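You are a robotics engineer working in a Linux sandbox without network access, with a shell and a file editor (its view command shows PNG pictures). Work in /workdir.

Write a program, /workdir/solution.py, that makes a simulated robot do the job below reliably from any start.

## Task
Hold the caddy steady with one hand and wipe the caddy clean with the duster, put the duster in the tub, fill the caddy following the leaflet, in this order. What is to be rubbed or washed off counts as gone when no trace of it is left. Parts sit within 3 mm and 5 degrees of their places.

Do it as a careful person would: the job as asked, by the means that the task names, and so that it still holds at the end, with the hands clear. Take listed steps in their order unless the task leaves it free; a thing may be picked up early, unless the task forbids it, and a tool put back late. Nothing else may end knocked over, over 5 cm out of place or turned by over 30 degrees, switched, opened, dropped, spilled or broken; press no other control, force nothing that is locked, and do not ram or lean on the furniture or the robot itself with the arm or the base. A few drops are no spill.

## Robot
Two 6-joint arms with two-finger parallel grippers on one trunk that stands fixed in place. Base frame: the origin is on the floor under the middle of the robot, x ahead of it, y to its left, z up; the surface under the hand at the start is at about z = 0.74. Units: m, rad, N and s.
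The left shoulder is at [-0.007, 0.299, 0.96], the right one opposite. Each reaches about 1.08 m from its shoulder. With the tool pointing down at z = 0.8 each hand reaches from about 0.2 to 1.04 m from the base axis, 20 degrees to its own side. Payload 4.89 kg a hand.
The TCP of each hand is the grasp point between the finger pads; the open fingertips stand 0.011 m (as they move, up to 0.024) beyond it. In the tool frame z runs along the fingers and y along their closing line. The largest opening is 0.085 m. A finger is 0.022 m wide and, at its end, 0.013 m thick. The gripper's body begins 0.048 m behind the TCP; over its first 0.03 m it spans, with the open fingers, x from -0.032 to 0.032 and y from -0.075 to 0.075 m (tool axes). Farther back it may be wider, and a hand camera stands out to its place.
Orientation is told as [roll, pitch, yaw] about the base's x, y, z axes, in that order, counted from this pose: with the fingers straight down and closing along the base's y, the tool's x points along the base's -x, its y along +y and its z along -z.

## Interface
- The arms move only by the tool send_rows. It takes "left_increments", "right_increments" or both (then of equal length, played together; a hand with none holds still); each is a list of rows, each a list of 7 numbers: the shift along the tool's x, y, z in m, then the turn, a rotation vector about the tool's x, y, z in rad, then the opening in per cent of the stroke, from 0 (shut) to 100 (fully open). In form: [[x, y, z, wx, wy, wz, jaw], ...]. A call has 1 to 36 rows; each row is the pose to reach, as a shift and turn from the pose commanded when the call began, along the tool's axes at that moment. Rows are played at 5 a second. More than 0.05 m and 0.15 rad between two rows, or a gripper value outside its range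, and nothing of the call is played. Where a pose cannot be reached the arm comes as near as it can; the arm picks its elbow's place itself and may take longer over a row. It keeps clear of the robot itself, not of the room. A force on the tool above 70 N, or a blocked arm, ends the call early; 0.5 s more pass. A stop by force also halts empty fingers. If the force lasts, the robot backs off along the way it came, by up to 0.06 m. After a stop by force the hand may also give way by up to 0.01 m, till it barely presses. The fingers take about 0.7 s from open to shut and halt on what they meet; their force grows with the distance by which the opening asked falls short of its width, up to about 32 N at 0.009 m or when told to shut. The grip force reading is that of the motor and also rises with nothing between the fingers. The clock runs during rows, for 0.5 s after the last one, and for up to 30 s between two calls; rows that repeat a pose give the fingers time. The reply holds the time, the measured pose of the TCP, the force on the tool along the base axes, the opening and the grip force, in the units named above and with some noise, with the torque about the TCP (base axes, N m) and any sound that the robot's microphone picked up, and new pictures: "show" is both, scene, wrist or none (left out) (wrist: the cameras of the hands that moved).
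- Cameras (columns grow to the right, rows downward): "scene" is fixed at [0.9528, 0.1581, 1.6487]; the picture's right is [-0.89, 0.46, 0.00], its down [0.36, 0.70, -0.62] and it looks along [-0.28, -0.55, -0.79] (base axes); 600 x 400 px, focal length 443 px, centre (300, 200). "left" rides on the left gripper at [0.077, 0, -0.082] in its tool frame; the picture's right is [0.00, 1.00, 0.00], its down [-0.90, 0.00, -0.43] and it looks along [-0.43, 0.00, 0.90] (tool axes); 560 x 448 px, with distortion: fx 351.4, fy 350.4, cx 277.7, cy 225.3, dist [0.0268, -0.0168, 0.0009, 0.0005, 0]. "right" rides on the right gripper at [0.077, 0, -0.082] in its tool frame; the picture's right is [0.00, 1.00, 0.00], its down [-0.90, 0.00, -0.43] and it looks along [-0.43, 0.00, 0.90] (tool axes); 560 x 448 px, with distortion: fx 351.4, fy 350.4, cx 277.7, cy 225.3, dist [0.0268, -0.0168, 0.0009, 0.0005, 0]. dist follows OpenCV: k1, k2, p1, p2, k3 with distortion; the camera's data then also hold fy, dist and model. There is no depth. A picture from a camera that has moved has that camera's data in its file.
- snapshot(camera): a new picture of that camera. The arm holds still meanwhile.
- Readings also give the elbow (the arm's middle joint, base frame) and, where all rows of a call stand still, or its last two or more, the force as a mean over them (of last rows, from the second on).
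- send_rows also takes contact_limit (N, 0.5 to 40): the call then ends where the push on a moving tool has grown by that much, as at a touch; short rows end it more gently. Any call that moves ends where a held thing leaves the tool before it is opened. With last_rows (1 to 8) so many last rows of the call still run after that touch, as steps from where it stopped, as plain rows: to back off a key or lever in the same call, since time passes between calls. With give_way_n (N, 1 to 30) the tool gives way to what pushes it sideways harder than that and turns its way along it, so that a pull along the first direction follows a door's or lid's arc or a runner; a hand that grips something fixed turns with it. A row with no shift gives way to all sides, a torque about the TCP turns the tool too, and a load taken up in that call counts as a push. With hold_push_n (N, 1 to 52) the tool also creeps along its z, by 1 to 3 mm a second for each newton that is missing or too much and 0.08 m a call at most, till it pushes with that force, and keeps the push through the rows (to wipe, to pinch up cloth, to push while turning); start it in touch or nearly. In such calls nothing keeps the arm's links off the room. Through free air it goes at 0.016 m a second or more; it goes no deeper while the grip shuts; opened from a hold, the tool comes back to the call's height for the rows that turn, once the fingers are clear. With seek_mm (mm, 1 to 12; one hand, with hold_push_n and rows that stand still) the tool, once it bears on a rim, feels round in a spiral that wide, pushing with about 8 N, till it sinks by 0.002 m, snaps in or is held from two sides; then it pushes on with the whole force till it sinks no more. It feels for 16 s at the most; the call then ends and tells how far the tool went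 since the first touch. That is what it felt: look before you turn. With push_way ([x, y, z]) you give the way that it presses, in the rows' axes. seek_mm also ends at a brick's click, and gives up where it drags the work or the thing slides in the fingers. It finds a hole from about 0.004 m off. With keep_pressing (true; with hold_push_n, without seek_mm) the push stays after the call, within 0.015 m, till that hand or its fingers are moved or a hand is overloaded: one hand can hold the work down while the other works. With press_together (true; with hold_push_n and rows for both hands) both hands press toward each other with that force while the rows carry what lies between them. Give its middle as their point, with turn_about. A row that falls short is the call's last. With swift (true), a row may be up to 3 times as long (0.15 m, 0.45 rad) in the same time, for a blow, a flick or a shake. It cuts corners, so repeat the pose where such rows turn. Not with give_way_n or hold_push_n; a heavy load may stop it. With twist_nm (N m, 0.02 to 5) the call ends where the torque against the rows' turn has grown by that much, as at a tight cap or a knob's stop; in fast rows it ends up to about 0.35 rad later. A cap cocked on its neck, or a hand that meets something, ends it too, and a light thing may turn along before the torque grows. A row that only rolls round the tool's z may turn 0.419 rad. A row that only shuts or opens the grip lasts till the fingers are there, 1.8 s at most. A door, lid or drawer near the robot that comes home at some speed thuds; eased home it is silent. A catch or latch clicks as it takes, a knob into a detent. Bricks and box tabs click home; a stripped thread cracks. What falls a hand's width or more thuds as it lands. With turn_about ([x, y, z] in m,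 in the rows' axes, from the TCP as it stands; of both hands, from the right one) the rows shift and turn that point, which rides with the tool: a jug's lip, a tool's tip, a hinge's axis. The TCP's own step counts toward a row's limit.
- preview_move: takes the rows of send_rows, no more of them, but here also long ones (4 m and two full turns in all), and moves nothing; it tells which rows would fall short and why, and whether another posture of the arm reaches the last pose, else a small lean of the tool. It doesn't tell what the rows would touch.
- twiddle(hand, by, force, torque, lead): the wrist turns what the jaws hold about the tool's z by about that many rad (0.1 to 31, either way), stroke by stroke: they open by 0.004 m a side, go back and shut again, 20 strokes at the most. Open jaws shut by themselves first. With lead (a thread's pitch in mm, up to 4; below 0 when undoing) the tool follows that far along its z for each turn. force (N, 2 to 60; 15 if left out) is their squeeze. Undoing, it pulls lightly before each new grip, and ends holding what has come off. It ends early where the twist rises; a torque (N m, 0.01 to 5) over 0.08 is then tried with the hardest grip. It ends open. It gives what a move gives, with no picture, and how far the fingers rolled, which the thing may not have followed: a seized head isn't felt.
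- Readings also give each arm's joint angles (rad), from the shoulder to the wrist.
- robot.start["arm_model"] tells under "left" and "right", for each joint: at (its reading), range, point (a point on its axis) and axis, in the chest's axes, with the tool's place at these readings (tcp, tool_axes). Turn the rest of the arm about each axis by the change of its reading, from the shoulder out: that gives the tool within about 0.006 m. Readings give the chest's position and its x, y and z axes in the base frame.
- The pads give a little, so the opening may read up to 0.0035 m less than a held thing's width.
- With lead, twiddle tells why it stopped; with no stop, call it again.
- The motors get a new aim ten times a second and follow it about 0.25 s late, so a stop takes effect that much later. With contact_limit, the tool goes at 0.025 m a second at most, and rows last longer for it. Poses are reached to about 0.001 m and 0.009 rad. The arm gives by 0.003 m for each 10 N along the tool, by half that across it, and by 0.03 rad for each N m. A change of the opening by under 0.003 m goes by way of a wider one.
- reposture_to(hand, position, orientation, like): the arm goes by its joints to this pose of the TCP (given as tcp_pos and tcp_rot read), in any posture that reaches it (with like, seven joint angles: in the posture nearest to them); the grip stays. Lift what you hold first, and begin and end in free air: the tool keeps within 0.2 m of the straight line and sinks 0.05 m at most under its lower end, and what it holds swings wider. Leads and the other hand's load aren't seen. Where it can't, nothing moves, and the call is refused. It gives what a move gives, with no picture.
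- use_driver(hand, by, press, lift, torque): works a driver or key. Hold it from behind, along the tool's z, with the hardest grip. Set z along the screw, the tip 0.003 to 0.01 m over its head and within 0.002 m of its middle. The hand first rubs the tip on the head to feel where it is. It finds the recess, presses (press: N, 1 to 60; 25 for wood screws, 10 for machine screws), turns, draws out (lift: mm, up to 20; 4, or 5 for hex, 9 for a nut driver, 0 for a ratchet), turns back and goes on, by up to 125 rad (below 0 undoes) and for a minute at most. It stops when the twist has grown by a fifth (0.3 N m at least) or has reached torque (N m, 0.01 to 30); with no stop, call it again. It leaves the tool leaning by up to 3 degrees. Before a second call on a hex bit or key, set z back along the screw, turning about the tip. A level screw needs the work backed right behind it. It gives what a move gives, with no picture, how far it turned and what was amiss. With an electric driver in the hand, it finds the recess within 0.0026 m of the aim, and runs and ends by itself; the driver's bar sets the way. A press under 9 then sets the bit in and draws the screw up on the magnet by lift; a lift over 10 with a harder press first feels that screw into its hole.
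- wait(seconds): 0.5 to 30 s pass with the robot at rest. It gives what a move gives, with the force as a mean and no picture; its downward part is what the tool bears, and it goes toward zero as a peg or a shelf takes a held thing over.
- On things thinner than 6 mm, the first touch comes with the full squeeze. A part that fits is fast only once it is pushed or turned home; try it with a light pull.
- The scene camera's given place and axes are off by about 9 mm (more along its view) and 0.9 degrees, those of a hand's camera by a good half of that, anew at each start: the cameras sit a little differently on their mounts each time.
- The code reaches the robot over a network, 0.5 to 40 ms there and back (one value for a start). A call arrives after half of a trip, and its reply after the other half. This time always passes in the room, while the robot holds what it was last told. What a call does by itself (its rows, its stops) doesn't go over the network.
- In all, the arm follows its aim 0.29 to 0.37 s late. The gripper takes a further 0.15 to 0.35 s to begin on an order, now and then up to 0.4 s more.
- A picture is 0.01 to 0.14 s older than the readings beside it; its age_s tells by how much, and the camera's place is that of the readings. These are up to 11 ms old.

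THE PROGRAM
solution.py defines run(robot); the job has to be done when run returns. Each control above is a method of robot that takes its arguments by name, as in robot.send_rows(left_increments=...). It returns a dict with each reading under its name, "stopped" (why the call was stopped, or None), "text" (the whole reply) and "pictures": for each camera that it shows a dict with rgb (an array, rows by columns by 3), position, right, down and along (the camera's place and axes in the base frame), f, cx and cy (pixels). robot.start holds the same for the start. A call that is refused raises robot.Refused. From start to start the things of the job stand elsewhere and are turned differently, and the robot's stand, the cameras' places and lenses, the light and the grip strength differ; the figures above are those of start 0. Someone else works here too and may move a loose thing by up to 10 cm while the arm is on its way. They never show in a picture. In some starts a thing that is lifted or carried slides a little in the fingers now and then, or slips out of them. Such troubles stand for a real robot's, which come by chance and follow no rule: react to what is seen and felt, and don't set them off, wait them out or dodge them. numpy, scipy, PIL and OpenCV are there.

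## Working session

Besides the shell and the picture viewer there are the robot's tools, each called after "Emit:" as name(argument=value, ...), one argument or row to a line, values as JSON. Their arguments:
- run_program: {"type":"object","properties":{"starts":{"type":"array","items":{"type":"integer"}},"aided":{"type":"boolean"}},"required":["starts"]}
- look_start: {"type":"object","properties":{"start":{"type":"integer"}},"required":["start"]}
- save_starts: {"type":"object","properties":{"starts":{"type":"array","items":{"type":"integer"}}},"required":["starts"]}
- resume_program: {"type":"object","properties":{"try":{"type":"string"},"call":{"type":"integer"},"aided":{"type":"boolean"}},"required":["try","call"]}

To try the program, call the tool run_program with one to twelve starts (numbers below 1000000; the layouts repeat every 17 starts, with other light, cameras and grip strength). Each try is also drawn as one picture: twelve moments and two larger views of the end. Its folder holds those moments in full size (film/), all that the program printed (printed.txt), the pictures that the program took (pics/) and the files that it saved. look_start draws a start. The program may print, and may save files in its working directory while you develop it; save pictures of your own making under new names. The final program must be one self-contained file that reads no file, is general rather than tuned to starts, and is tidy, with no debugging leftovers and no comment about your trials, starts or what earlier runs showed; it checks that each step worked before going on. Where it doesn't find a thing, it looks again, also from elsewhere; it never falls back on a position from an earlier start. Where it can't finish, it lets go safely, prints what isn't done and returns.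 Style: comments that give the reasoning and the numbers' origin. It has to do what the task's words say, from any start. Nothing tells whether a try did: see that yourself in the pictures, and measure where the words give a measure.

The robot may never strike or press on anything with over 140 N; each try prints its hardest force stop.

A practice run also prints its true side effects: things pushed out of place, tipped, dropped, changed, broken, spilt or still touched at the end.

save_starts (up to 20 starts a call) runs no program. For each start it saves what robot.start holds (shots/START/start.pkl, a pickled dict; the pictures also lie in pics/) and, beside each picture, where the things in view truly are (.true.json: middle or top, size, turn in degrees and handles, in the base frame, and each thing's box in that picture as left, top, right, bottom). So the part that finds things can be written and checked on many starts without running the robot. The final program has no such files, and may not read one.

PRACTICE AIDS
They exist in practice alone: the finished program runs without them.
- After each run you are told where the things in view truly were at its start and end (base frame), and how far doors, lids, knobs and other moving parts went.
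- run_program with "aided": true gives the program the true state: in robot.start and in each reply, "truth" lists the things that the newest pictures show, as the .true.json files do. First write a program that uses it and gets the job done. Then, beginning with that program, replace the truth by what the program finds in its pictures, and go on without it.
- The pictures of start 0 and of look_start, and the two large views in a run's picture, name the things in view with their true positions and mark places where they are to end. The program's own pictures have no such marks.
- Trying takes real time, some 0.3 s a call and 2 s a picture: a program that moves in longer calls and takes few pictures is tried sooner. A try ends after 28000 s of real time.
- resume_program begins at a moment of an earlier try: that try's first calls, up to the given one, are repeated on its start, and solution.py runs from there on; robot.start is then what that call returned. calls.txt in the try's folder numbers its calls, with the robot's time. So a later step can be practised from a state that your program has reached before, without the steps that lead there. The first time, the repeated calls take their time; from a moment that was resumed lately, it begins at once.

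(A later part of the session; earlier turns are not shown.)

```bash
cd /workdir && cat build.sh && wc -l p1_vision.py p2_arm.py p3_job.py dev.py lv.py && cat p1_vision.py
```

```text
#!/bin/sh
# build.sh [extra files]: the program, with development wrappers appended
cd /workdir && cat p1_vision.py p2_arm.py p3_job.py "$@" > solution.py && python3 -m py_compile solution.py
  487 p1_vision.py
  191 p2_arm.py
  335 p3_job.py
   77 dev.py
   30 lv.py
 1120 total
"""Wipe the tissue caddy, put the duster in the tub and fill the caddy.

The leaflet's steps are: two dividers into the slots of the front compartment,
the tissue pack into the rear one, the slotted lid over it, and last the pots:
seen from the front, green on the left, orange in the middle, purple on the right.

Things are found by matching their outlines in the hand cameras' pictures, after
each camera's mount has been calibrated on the caddy. Every thing is looked at
again just before it is gripped, in the hand, and after it has been set down.

A pose is a 4 x 4 matrix. A thing's frame has its origin in the middle of its
underside, y along its length and z up; the caddy's x points from front to rear.
Lengths are in m. Sizes were measured on the things with the hand cameras.
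"""
from itertools import product

import cv2
import numpy as np
from scipy import fft
from scipy.ndimage import gaussian_filter1d
from scipy.spatial.transform import Rotation

TABLE = 0.740           # height of the work surface, from the task
TRAY_FLOOR = 0.005      # the trays' floors over the table
CADDY_FLOOR = 0.0035
RIM = 0.082             # the caddy's height
FRONT_WALL = -0.0625    # x of the caddy's soiled outer face
POCKET_X = -0.0306      # middle of the front compartment
REAR_X = 0.0317         # middle of the rear compartment
MIDDLE_WALL = 0.0011
SLOT_Y = 0.037
POCKET_Y = 0.0742       # half way between a divider and the end wall
UP = np.array([0.0, 0.0, 1.0])


# ------------------------------------------------------------------ geometry

def turn(vector):
    return Rotation.from_rotvec(vector).as_matrix()


def turn_of(matrix):
    return Rotation.from_matrix(matrix[:3, :3]).as_rotvec()


def pose(position=(0, 0, 0), axes=np.eye(3)):
    result = np.eye(4)
    result[:3, :3], result[:3, 3] = axes, position
    return result


def upright(x, y, z, yaw=0.0):
    return pose((x, y, z), turn(UP * yaw))


def shifted(frame, shift):
    return pose(frame[:3, 3] + shift, frame[:3, :3])


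def inverse(frame):
    return np.linalg.inv(frame)


def apply(frame, points):
    return np.asarray(points) @ frame[:3, :3].T + frame[:3, 3]


def yaw_of(frame):
    return np.arctan2(-frame[0, 1], frame[1, 1])


def wrap(angle, period=2 * np.pi):
    return (angle + period / 2) % period - period / 2


def length(vector):
    return float(np.linalg.norm(vector))


def apart(a, b):
    """Level distance between two poses."""
    return length(a[:2, 3] - b[:2, 3])


def bearing(vector):
    return np.arctan2(vector[1], vector[0])


def lattice(boxes, count):
    """Points spread through boxes, each given by its lowest and highest corner."""
    steps = np.stack(np.meshgrid(*[np.linspace(0, 1, count)] * 3), -1).reshape(-1, 3)
    return np.vstack([low + steps * (high - low) for low, high in boxes])


# -------------------------------------------------------------------- shapes

# Hue (degrees), its tolerance and the least saturation in the plane of
# log(red / green) and log(blue / green), counted from the table's grey.
HUES = {'red': (-12, 22, 0.55), 'wood': (-66, 14, 0.3), 'orange': (-54, 16, 0.65),
        'teal': (163, 22, 0.14), 'green': (-137, 30, 0.35), 'purple': (58, 28, 0.3),
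        'blue': (111, 13, 0.17)}

# An ink is a mix of red, green and blue that is higher inside an edge than outside it.
LIGHT, WHITE = (0.33, 0.33, 0.33), (1, 0, 0)
INKS = {'red': (1, -1, 0), 'wood': (1, 0, -1), 'orange': (1, -0.4, -0.6),
        'teal': (-1, 0.7, 0.5), 'green': (-0.7, 1, -0.3), 'purple': (0.4, -1, 0.6)}


def segment(a, b, outward, ink, spacing=0.005):
    """Edge samples, a row each: point, tangent, outward direction, ink."""
    a, b = np.array(a, float), np.array(b, float)
    count = max(2, round(length(b - a) / spacing))
    points = a + (b - a) * (np.arange(count)[:, None] + 0.5) / count
    return np.hstack([points, np.tile([*(b - a) / length(b - a), *outward, *ink], (count, 1))])


def arc(y, z, radius, start, end, side, ink):
    count = max(3, round(abs(end - start) * radius / 0.003))
    angle = start + (end - start) * (np.arange(count) + 0.5) / count
    c, s, o = np.cos(angle), np.sin(angle), np.zeros(count)
    return np.c_[radius * c, y + radius * s, o + z, -s, c, o, side * c, side * s, o,
                 np.tile(ink, (count, 1))]


def rectangle(x0, x1, y, z, corner, side, ink, spacing=0.005):
    """A level rectangle without its corners; side is -1 for a hole."""
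    return np.vstack([
        segment((x0, corner - y, z), (x0, y - corner, z), (-side, 0, 0), ink, spacing),
        segment((x1, corner - y, z), (x1, y - corner, z), (side, 0, 0), ink, spacing),
        segment((x0 + corner, -y, z), (x1 - corner, -y, z), (0, -side, 0), ink, spacing * 0.6),
        segment((x0 + corner, y, z), (x1 - corner, y, z), (0, side, 0), ink, spacing * 0.6)])


def oval(radius, y, z, side, ink):
    y -= radius
    return np.vstack([segment((-radius, -y, z), (-radius, y, z), (-side, 0, 0), ink),
                      segment((radius, -y, z), (radius, y, z), (side, 0, 0), ink),
                      arc(y, z, radius, 0, np.pi, side, ink),
                      arc(-y, z, radius, np.pi, 2 * np.pi, side, ink)])


class Shape:
    """A thing's size, colour, height over the table at rest, and the edges of its top.

    `boxes` (lowest and highest corner of each) make up its body.
    """
    is_round = False

    def __init__(self, size, colour, foot, top, boxes=None):
        self.size, self.colour, self.foot, self.top = np.array(size), colour, foot, top
        self.height = size[2]
        self.boxes = np.array(boxes or [(self.size * (-0.5, -0.5, 0), self.size * (0.5, 0.5, 1))])

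    def edges(self, eye):
        """The edges that show from a point given in the thing's frame."""
        return self.top


class Plate(Shape):
    def __init__(self, size, colour, foot):
        x, y = size[0] / 2, size[1] / 2
        super().__init__(size, colour, foot,
                         rectangle(-x, x, y, size[2], 0.001, 1, INKS[colour], 0.003))

    def edges(self, eye):
        """The outline: every edge between a face that shows and one that is hidden."""
        middle, half, found = UP * self.height / 2, self.size / 2, []
        offset = eye - middle
        for i, j, k in ((0, 1, 2), (0, 2, 1), (1, 2, 0)):
            for si, sj in ((1, 1), (1, -1), (-1, 1), (-1, -1)):
                if (si * offset[i] > half[i]) != (sj * offset[j] > half[j]):
                    point, along = middle.copy(), np.eye(3)[k] * (half[k] - 0.001)
                    point[i] += si * half[i]
                    point[j] += sj * half[j]
                    found.append(segment(point - along, point + along, point - middle,
                                         INKS[self.colour], 0.003))
        return np.vstack(found)


class Pot(Shape):
    is_round = True
    RADIUS, BORE = 0.0255, 0.0231

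    def __init__(self, colour):
        rim = [arc(0, 0.095, radius, 0, 2 * np.pi, side, INKS[colour])
               for radius, side in ((self.RADIUS, 1), (self.BORE, -1))]
        boxes = [((-x, -y, 0), (x, y, z)) for x, y, z in (
            (self.RADIUS, 0.01, 0.095), (0.01, self.RADIUS, 0.095), (0.019, 0.019, 0.105))]
        super().__init__((0.051, 0.051, 0.095), colour, TRAY_FLOOR, np.vstack(rim), boxes)

    def edges(self, eye):
        """The rim but for what the sticks hide, the two flanks and the near side of the foot."""
        distance, ink = length(eye[:2]), INKS[self.colour]
        if distance < 1.3 * self.RADIUS:
            return self.top
        towards, spread = bearing(eye), np.arccos(self.RADIUS / distance)
        steep = distance < 0.2 * (eye[2] - self.height)
        found = [self.top[steep | (self.top[:, :2] @ eye[:2] > -0.3 * self.RADIUS * distance)],
                 arc(0, 0.001, self.RADIUS, towards - spread, towards + spread, 1, ink)]
        for angle in (towards - spread, towards + spread):
            out = np.array([np.cos(angle), np.sin(angle), 0])
            found.append(segment(out * self.RADIUS + UP * 0.004,
                                 out * self.RADIUS + UP * 0.092, out, ink, 0.004))
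        return np.vstack(found)


CADDY = Shape((0.125, 0.224, RIM), None, 0.0, np.vstack([
    rectangle(-0.0625, 0.0625, 0.112, RIM, 0.008, 1, LIGHT),
    rectangle(-0.0597, -0.0015, 0.1092, RIM, 0.006, -1, LIGHT),
    rectangle(0.0036, 0.0597, 0.1092, RIM, 0.006, -1, LIGHT)]),
    [((x0, -0.112, 0), (x1, 0.112, RIM))
     for x0, x1 in ((-0.0625, -0.0597), (-0.0015, 0.0036), (0.0597, 0.0625))]
    + [((-0.0625, y, 0), (0.0625, y + 0.0028, RIM)) for y in (-0.112, 0.1092)])
TUB = Shape((0.140, 0.220, 0.053), 'red', 0.0,
            rectangle(-0.070, 0.070, 0.110, 0.053, 0.02, 1, INKS['red']))
DIVIDER = Plate((0.005, 0.057, 0.076), 'wood', TRAY_FLOOR)
# The pack's edges are rounded, so its outline is taken 1 mm in and down.
PACK = Shape((0.051, 0.196, 0.066), 'teal', TRAY_FLOOR, np.vstack([
    rectangle(-0.0247, 0.0247, 0.0972, 0.065, 0.006, 1, INKS['teal'], 0.008),
    oval(0.0112, 0.071, 0.066, 1, WHITE)]))
LID = Shape((0.060, 0.224, 0.015), 'wood', 0.0125, np.vstack([
    rectangle(-0.030, 0.030, 0.112, 0.015, 0.008, 1, INKS['wood']),
    oval(0.011, 0.071, 0.015, -1, INKS['wood'])]))


class Thing:
    """A thing of the job, where it was last seen, and its place in the caddy's frame."""

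    def __init__(self, name, shape, goal=None):
        self.name, self.shape, self.goal = name, shape, goal
        self.pose = None
        self.inside = False     # it has been put into the caddy


# -------------------------------------------------------------------- vision

class View:
    """One picture with its camera, and the bodies (owner, pose, boxes) that stood in it."""

    def __init__(self, picture, mount=None, bodies=()):
        u, _, vt = np.linalg.svd(np.array([picture[k] for k in ('right', 'down', 'along')]).T)
        self.camera, self.bodies = pose(picture['position'], u @ vt), bodies
        self.rough = mount is None      # the camera's mount has not been calibrated
        if not self.rough:
            self.camera = self.camera @ mount
        self.focal = np.array([picture['f'], picture.get('fy', picture['f'])])
        self.centre = np.array([picture['cx'], picture['cy']])
        self.lens = np.array(picture.get('dist', np.zeros(5)), float)
        rgb = np.asarray(picture['rgb'], np.float32)
        # White balance on the greys (table, caddy, wall), sought round the lamps' warm tint.
        logs = np.log(rgb[::4, ::4].reshape(-1, 3) + 4)
        logs = logs[(logs[:, 1] >= np.median(logs[:, 1])) & (logs.max(1) < np.log(250))]
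        tints, tint = logs - logs[:, 1:2], np.array([0.08, 0.0, -0.18])
        for radius in (0.22, 0.12):
            grey = np.linalg.norm(tints - tint, axis=1) < radius
            if grey.sum() > 200:
                tint = np.median(tints[grey], axis=0)
        self.grey = float(np.exp(np.median(logs[grey, 1]))) if grey.any() else 130.0
        self.rgb = (rgb * np.exp(-tint)).astype(np.float32)
        logs = np.log(cv2.GaussianBlur(self.rgb, (0, 0), 0.7) + 4)
        a, b = logs[..., 0] - logs[..., 1], logs[..., 2] - logs[..., 1]
        self.hue, self.saturation = np.degrees(np.arctan2(b, a)), np.hypot(a, b)

    def project(self, points, camera=None):
        local = apply(inverse(self.camera if camera is None else camera), points)
        # Points far out of view are kept where the lens model still holds.
        flat = np.clip(local[..., :2] / np.maximum(local[..., 2:], 0.005), -1.5, 1.5)
        x, y = flat[..., 0], flat[..., 1]
        r, (k1, k2, p1, p2, _) = x * x + y * y, self.lens
        gain = 1 + k1 * r + k2 * r * r
        bent = np.stack([x * gain + 2 * p1 * x * y + p2 * (r + 2 * x * x),
                         y * gain + p1 * (r + 2 * y * y) + 2 * p2 * x * y], -1)
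        return bent * self.focal + self.centre

    def frames(self, pixels, margin=4):
        size = np.array(self.hue.shape[::-1])
        return ((pixels >= margin) & (pixels < size - 1 - margin)).all(-1)

    def shows(self, points, thing):
        """Which of the thing's points are in the picture and not behind another body."""
        free = self.frames(self.project(points))
        for owner, frame, boxes in self.bodies:
            if owner is not thing:
                eye = apply(inverse(frame), self.camera[:3, 3])
                rays = apply(inverse(frame), points) - eye + 1e-12
                # Where each ray crosses each box's faces; the boxes are grown by 1 mm.
                cuts = (boxes + [[-0.001], [0.001]] - eye) / rays[:, None, None]
                enter, leave = cuts.min(2).max(2), cuts.max(2).min(2)
                free &= ~((enter < leave) & (enter < 1) & (leave > 0)).any(1)
        return free

    def colour(self, name):
        """For each pixel, from 0 to 1, how well it has this colour."""
        hue, tolerance, least = HUES[name]
        off = np.abs(wrap(self.hue - hue, 360)) / tolerance
        return (np.clip(3 - 2.5 * off, 0, 1) * np.clip(3 * self.saturation / least - 2, 0, 1)
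                * (self.rgb.max(2) > 14))

    def flatten(self, image, grid):
        """The image at a grid of points in space, and which of them are in the picture."""
        pixels = self.project(grid).astype(np.float32)
        return cv2.remap(image.astype(np.float32), pixels, None, cv2.INTER_LINEAR,
                         borderMode=cv2.BORDER_REPLICATE), self.frames(pixels)


def level_grid(middle, radius, z, step):
    ticks = np.arange(-radius, radius + step / 2, step)
    x, y = np.meshgrid(middle[0] + ticks, middle[1] + ticks)
    return np.dstack([x, y, np.full_like(x, z)])


def candidates(view, shape, z, middle, radius, count):
    """Upright poses at height z where the outline of the shape's top matches best.

    The picture is laid flat at the height of the top, so that the outline has its
    true size, and the direction of its gradient is correlated with the outline's.
    """
    step = 0.0025 if radius > 0.3 or shape.size[1] > 0.1 else 0.0015
    half = int(length(shape.size[:2]) / 2 / step) + 2
    grid = level_grid(middle, radius + half * step, z + shape.height, step)
    if shape.colour is None:    # the caddy's rim is a thin light line on grey
        flat, seen = view.flatten(np.log(view.rgb.mean(2) + 12) * (view.saturation < 0.3), grid)
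        flat = np.minimum(cv2.morphologyEx(flat, cv2.MORPH_TOPHAT, np.ones((7, 7), np.uint8)), 0.3)
    else:
        strength = np.ptp(view.rgb, axis=2) / view.grey
        flat, seen = view.flatten(view.colour(shape.colour) * strength, grid)
    flat = cv2.GaussianBlur(flat, (0, 0), 0.8)
    gradient = (cv2.Sobel(flat, cv2.CV_32F, 1, 0) + 1j * cv2.Sobel(flat, cv2.CV_32F, 0, 1)) / 8
    gradient *= seen / (np.abs(gradient) + 0.02)
    spectrum = fft.fft2(gradient.astype(np.complex64), [fft.next_fast_len(len(flat))] * 2)
    points, inward = shape.top[:, :2] @ (1, 1j) / step, -shape.top[:, 6:8] @ (1, 1j)
    inward[(shape.top[:, 9:] == WHITE).all(1)] *= -1    # white is a hole in the colour
    # The ends count as much as the sides, or the outline would slide along its length.
    end = np.abs(inward.imag) > np.abs(inward.real)
    inward /= 2 * np.where(end, end.sum(), (~end).sum())
    best, best_yaw = np.full(flat.shape, -1.0, np.float32), np.zeros(flat.shape)
    yaws = 1 if shape.is_round else int(np.pi * half / 2.5)
    for yaw in np.arange(yaws) * np.pi / yaws:
        kernel, turned = np.zeros_like(spectrum), (points * np.exp(1j * yaw)).round()
        np.add.at(kernel, (turned.imag.astype(int), turned.real.astype(int)),
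                  inward * np.exp(1j * yaw))
        score = fft.ifft2(spectrum * fft.fft2(kernel).conj()).real[:len(flat), :len(flat)]
        best_yaw[score > best] = yaw
        best = np.maximum(best, score)
    best[np.linalg.norm(grid[..., :2] - middle[:2], axis=2) > radius] = -1
    found = []
    for _ in range(count):
        v, u = np.unravel_index(best.argmax(), best.shape)
        if best[v, u] < 0.1:
            break
        found.append(upright(*grid[v, u, :2], z, best_yaw[v, u]))
        cv2.circle(best, (int(u), int(v)), int(0.02 / step), -1, -1)
    return found


def find_edges(view, camera, edges, frame, reach):
    """Seek each edge sample across its direction, up to `reach` pixels from where it should be.

    Returns the pixels found, the directions searched, and which samples were found.
    """
    points = apply(frame, edges[:, :3])
    pixels = view.project(points, camera)
    tangent = view.project(points + 1e-3 * edges[:, 3:6] @ frame[:3, :3].T, camera) - pixels
    tangent /= np.linalg.norm(tangent, axis=1, keepdims=True) + 1e-9
    outward = view.project(points + 1e-2 * edges[:, 6:9] @ frame[:3, :3].T, camera) - pixels
    normal = tangent[:, ::-1] * (-1, 1)
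    normal *= np.where((normal * outward).sum(1) < 0, -1, 1)[:, None]
    across, along = np.arange(-reach - 2.5, reach + 2.6, 0.5), np.arange(-2, 3) * 1.2
    probes = (pixels[:, None, None] + normal[:, None, None] * across[:, None, None]
              + tangent[:, None, None] * along[:, None]).reshape(len(edges), -1, 2)
    profile = cv2.remap(view.rgb, probes.astype(np.float32), None, cv2.INTER_CUBIC,
                        borderMode=cv2.BORDER_REPLICATE)
    profile = profile.reshape(len(edges), len(across), len(along), 3).mean(2)
    slope = -2 * gaussian_filter1d((profile * edges[:, None, 9:]).sum(2), 1.3, axis=1, order=1)
    contrast = slope / (profile.max(2).mean(1, keepdims=True) + 15)
    peak = (slope > np.roll(slope, 1, 1)) & (slope >= np.roll(slope, -1, 1))
    # A fall of 1.2 % a pixel stands clear of the grain; near and strong edges are preferred.
    worth = (peak & (np.abs(across) <= reach) & (contrast > 0.012)) * np.minimum(contrast, 0.12)
    worth = worth * np.exp(-(across / reach) ** 2)
    rows, i = np.arange(len(edges)), worth.argmax(1).clip(1, len(across) - 2)
    a, b, c = slope[rows, i - 1], slope[rows, i], slope[rows, i + 1]
    offset = across[i] + np.clip(0.25 * (a - c) / np.minimum(a - 2 * b + c, -1e-9), -0.5, 0.5)
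    return pixels + normal * offset[:, None], normal, worth[rows, i] > 0


class Fit:
    """A thing's pose as fitted to its edges in one or more views.

    `slack` is how far the pose may be off along and about the axes of `pivot`
    (standard deviations; 0 holds it). With `mount_slack` the camera's mount is fitted
    too, beginning from the edges at the `seeds`, one pose for each view.
    `support` is the share of the edge samples in view that lie on an edge of the picture
    (a geometric mean over the edges' directions, so that ends count as much as sides),
    `share` that of all samples that are in view, and `worth` joins them with the colour.
    """

    def __init__(self, views, thing, guess, slack, pivot=None, reach=10,
                 mount_slack=(0,) * 6, seeds=None):
        pivot = guess if pivot is None else pivot
        slack = np.array([*slack, *mount_slack], float)
        free, state = np.flatnonzero(slack), np.zeros(12)

        def unpack(values):
            return (pivot @ pose(values[:3], turn(values[3:6])) @ inverse(pivot) @ guess,
                    pose(values[6:9], turn(values[9:])))

        def misses(values):
            frame, mount = unpack(values)
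            return [((view.project(apply(frame, points), view.camera @ mount) - pixels)
                     * normal).sum(1) for view, (points, pixels, normal) in zip(views, matches)]

        for reach in [r for r in (24, 16, 10, 6, 4) if r <= reach] + [3, 2, 2]:
            frame, mount = unpack(state)
            matches, tallies = [], []
            for view, seed in zip(views, seeds or [frame] * len(views)):
                camera = view.camera @ mount
                edges = thing.shape.edges((inverse(seed) @ camera)[:3, 3])
                showing = view.shows(apply(seed, edges[:, :3]), thing)
                pixels, normal, found = find_edges(view, camera, edges, seed, reach)
                found &= showing
                matches.append((edges[found, :3], pixels[found], normal[found]))
                ways = np.abs(edges[:, 3:6]).argmax(1)
                tallies.append((np.bincount(ways[showing], minlength=3), ways[found]))
            scale = 20 if seeds else max(0.5, reach / 4)
            for _ in range(3):      # Gauss-Newton with Cauchy weights against stray edges
                miss = np.concatenate(misses(state))
                jacobian = np.array([(np.concatenate(misses(state + 1e-6 * np.eye(12)[i])) - miss)
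                                     / 1e-6 for i in free]).T
                weight = 1 / (1 + (miss / scale) ** 2)
                stiffness = jacobian.T * weight @ jacobian + np.diag(slack[free] ** -2)
                state[free] -= np.linalg.solve(
                    stiffness, jacobian.T @ (weight * miss) + state[free] / slack[free] ** 2)
            seeds = None
        self.pose, self.mount = unpack(state)
        supports = []
        for miss, (shown, ways) in zip(misses(state), tallies):
            good = np.bincount(ways[np.abs(miss) < 1.0], minlength=3)
            shares = good[shown >= 4] / shown[shown >= 4]
            supports.append(shares.prod() ** (1 / len(shares)) if len(shares) else 0.0)
        self.support = min(supports)
        self.share = sum(shown) / len(edges)
        self.colour = colour_share(views[-1], thing, self.pose)
        self.worth = self.support * min(1.0, self.share / 0.25) * min(1.0, self.colour + 0.4)
        # How well the edges pin the position down, for a pixel of noise on each.
        self.spread = np.sqrt(np.diag(np.linalg.inv(stiffness))[free < 3].max(initial=0))


def colour_share(view, thing, frame):
    """How much of the top's border has the thing's colour."""
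    shape = thing.shape
    edges = shape.top[(shape.top[:, 9:] != WHITE).any(1)]
    points = apply(frame, edges[:, :3] - 0.0012 * edges[:, 6:9])
    u, v = view.project(points[view.shows(points, thing)]).round().astype(int).T
    match = view.colour(shape.colour) if shape.colour else view.saturation < 0.25
    return float(match[v, u].mean()) if len(u) else 0.0


def measure(view, thing, guess):
    """Fit a thing that stands upright.

    Its height is left open if the camera is not calibrated, or if the thing
    does not fit at the height guessed: it may have left its tray for the table.
    """
    if view.rough:
        return Fit([view], thing, guess, (0.01, 0.01, 0.005, 0.01, 0.01, 0.1))
    fit = Fit([view], thing, guess, (0.01, 0.01, 0, 0, 0, 0.1))
    if fit.worth < 0.7 and thing.shape.foot:
        free = Fit([view], thing, guess, (0.01, 0.01, 0.005, 0, 0, 0.1))
        if free.worth > fit.worth + 0.1:
            return free
    return fit


def detect(view, thing, middle, radius, count):
    """Fits of the thing, standing upright within `radius` of `middle`, the best first."""
    # From close by, a mount that is 5 mm off changes the outline's size too much for one height.
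    rises = (0, -0.005, 0.005) if view.rough and radius < 0.2 else (0,)
    fits = []
    for rise in rises:
        z = TABLE + thing.shape.foot + rise
        for guess in candidates(view, thing.shape, z, middle, radius, count):
            # An outline is the same both ways round: the front faces the robot, as it did.
            yaw = bearing(guess[:3, 3]) if thing.pose is None else yaw_of(thing.pose)
            if not thing.shape.is_round:
                yaw += wrap(yaw_of(guess) - yaw, np.pi)
            fits.append(measure(view, thing, upright(*guess[:3, 3], yaw)))
    return sorted(fits, key=lambda fit: -fit.worth)
```

```bash
cd /workdir && cat p2_arm.py
```

```text
# ---------------------------------------------------------------------- arms

class Setback(Exception):
    """A step went wrong in a way that another attempt may mend."""


DOWN = np.diag([-1.0, 1.0, -1.0])       # the tool's axes at orientation [0, 0, 0]
CAMERA = np.array([0.077, 0.0, -0.082])  # its place and line of sight in the tool frame
SIGHT = np.array([-0.43, 0.0, 0.90])
STROKE = 0.085
ALOFT = TABLE + 0.123                   # 13 mm over the tallest things, the sticks in the pots


def attitude(azimuth, lean=0.0, spin=0.0):
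    """Tool axes that lean from straight down towards an azimuth; spin 0 has the camera behind."""
    return turn(UP * azimuth) @ turn((0, -lean, 0)) @ turn(UP * spin) @ DOWN


def fingertip(width):
    """How far the fingertips stand beyond the TCP (felt on the table at six openings)."""
    return float(np.interp(width, [0.017, 0.034, 0.051, 0.068, 0.085],
                           [0.024, 0.023, 0.021, 0.017, 0.011]))


def tips_at(point, axes, width):
    """The tool pose that has the middle of the fingertips at a point."""
    return pose(point - axes[:, 2] * fingertip(width), axes)


def hand_boxes(width):
    """The hand in the tool frame: fingers, their links, then body, plug and camera."""
    tip, y, boxes = fingertip(width), width / 2, []
    for x, outer, back, front in ((0.011, y + 0.013, 0.040, 0.0), (0.020, y + 0.021, 0.055, 0.031),
                                  (0.020, 0.6 * y + 0.05, 0.090, 0.047)):
        boxes += [((-x, y, tip - back), (x, outer, tip - front)),
                  ((-x, -outer, tip - back), (x, -y, tip - front))]
    return np.array(boxes + [((-0.035, -0.045, -0.2), (0.035, 0.045, -0.048)),
                             ((-0.058, -0.03, -0.125), (0, 0.03, -0.085)),
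                             ((0, -0.02, -0.113), (0.095, 0.02, -0.087))])


def subdivide(poses, step, twist):
    """The poses after the first, with as many between them as the row limits need."""
    rows = []
    for a, b in zip(poses, poses[1:]):
        shift, rotation = b[:3, 3] - a[:3, 3], turn_of(inverse(a) @ b)
        count = int(np.ceil(max(length(shift) / step, length(rotation) / twist, 0.5)))
        rows += [pose(a[:3, 3] + shift * k / count, a[:3, :3] @ turn(rotation * k / count))
                 for k in range(1, count + 1)]
    return rows


class Arm:
    """One arm with its hand and camera."""
    # From the arm model: the wrist's centre lies HAND behind the TCP, WRIST beyond the
    # forearm's end and SIDEWAYS inside the arm's plane. STRETCH leaves the elbow bent
    # by 0.35 rad, and SPIN keeps 0.1 rad from the last joint's stop.
    HAND, WRIST, SIDEWAYS, STRETCH, SPIN = 0.242, 0.100, 0.134, 0.8045, 2.95

    def __init__(self, robot, name, readings):
        self.robot, self.name, self.readings = robot, name, readings
        self.side = 1 if name == 'left' else -1
        self.shoulder = (np.array(robot.start['arm_model'][name]['point'][0])
                         + robot.start['chest position'])
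        self.opening = STROKE               # as last asked for
        self.mount = None                   # the camera's offset from its given place
        self.load, self.hold = None, None   # the thing held and its pose in the tool frame

    @property
    def tool(self):
        angles = self.readings[self.name + '_tcp_rot']
        return pose(self.readings[self.name + '_tcp_pos'],
                    Rotation.from_euler('xyz', angles).as_matrix() @ DOWN)

    @property
    def width(self):
        return self.readings[self.name + '_width']

    def wrist(self, tool):
        return tool[:3, 3] - self.HAND * tool[:3, 2]

    def linkage(self, wrist, pointing):
        """The axis of the last joint but one, and how far the arm is stretched."""
        out = wrist - self.shoulder
        heading = bearing(out) + self.side * np.arcsin(min(1, self.SIDEWAYS / length(out[:2])))
        normal = np.array([-np.sin(heading), np.cos(heading), 0])
        axis = np.cross(pointing, normal)
        axis /= length(axis)
        return axis, length(out - self.WRIST * axis + self.side * self.SIDEWAYS * normal)

    def posture(self, tool):
        """The arm's stretch and the last joint's angle at a tool pose."""
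        axis, stretch = self.linkage(self.wrist(tool), tool[:3, 2])
        return stretch, np.arctan2(-axis @ tool[:3, 1], -axis @ tool[:3, 0])

    def reaches(self, tool, spare=0.0):
        stretch, spin = self.posture(tool)
        return stretch <= self.STRETCH - spare and abs(spin) <= self.SPIN

    def within_reach(self, tool):
        """The pose, drawn level towards the shoulder if the arm is too short for it."""
        for _ in range(3):
            inward = (self.shoulder - self.wrist(tool)) * (1, 1, 0)
            tool = shifted(tool, inward / length(inward)
                           * max(0, self.posture(tool)[0] - self.STRETCH))
        return tool

    def aloft(self, tool):
        """The pose, raised till the hand and its load pass over everything."""
        points = lattice(hand_boxes(self.width), 2)
        if self.load:
            points = np.vstack([points, apply(self.hold, lattice(self.load.shape.boxes, 2))])
        rise = ALOFT - apply(tool, points)[:, 2].min()
        return self.within_reach(shifted(tool, UP * max(0, rise)))

    def run(self, poses, opening=None, step=0.04, twist=0.135, **options):
        """Move through tool poses; tells whether the arm went all the way unstopped.

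        Rows are counted from the measured pose, so each call also takes up the last one's error.
        """
        if opening is not None:
            self.opening = opening
        jaw = float(np.clip(100 * self.opening / STROKE, 0, 100))
        rows = subdivide([self.tool, *poses], step, twist)
        for first in range(0, len(rows), 22):      # 22 rows turn by less than half a turn
            moves = [inverse(self.tool) @ row for row in rows[first:first + 22]]
            self.readings.update(self.robot.send_rows(**{self.name + '_increments': [
                [*move[:3, 3].tolist(), *turn_of(move).tolist(), jaw] for move in moves]}, **options))
            # Half its thickness is the least that a held thing leaves between the pads.
            if self.load and self.width < self.load.shape.size[:2].min() / 2:
                lost, self.load = self.load, None
                raise Setback(f'the {lost.name} slipped out of the {self.name} hand')
            if self.readings['stopped']:
                return False
        return True

    def move(self, *poses, **options):
        if not self.run(poses, **options):
            raise Setback(f'the {self.name} arm was stopped: {self.readings["stopped"]}')

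    def feel(self, target, limit, step=0.003):
        """Go slowly to a pose; tells whether a touch of `limit` newtons came first."""
        return not self.run([target], step=step, contact_limit=limit)

    def travel(self, target, opening=None):
        """Go up, over everything and down to a pose, and come to rest there.

        The wrist goes straight and the last joint turns evenly, so the whole way
        is within reach and never crosses that joint's stop.
        """
        ends = self.aloft(self.tool), self.aloft(target)
        states = [np.r_[self.wrist(end), end[:3, 2], self.posture(end)[1]] for end in ends]
        change = states[1] - states[0]
        step = 0.03 if self.load else 0.04
        count = int(np.ceil(max(apart(*ends) / step, length(change[:3]) / step,
                                (abs(change[6]) + length(change[3:6])) / 0.12, 1)))
        way = [ends[0]]
        for share in np.arange(1, count) / count:
            wrist, pointing, (spin,) = np.split(states[0] + share * change, [3, 6])
            pointing /= length(pointing)
            x = -turn(-pointing * spin) @ self.linkage(wrist, pointing)[0]
            way.append(self.aloft(pose(wrist + self.HAND * pointing,
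                                       np.c_[x, np.cross(pointing, x), pointing])))
        self.move(*way, ends[1], target, target, target, opening=opening, step=step * 1.15)

    def settle(self, target, point, tolerance=0.0003):
        """Correct the joints' friction error till a point of the tool frame is in its place."""
        for _ in range(5):
            if length((apply(self.tool, point) - apply(target, point))[:2]) < tolerance:
                break
            self.move(target, target, target)

    def grip(self, opening):
        """Set the fingers and give them the time to get there."""
        self.move(self.tool, opening=opening)

    def viewpoint(self, point, distance, spin=0.0, least_lean=-0.2):
        """The most upright pose within reach that has a point in the middle of the picture."""
        for lean in np.arange(least_lean, 0.8, 0.05):
            axes = attitude(bearing(point - self.shoulder), lean, spin)
            tool = pose(point - axes @ (CAMERA + distance * SIGHT), axes)
            if self.reaches(tool):
                break
        return self.aloft(tool)

    def park(self):
        rest = pose(self.shoulder + (0.29, 0.13 * self.side, 0.09), attitude(0.0))
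        if length(self.tool[:3, 3] - rest[:3, 3]) > 0.02:
            self.travel(rest)
```

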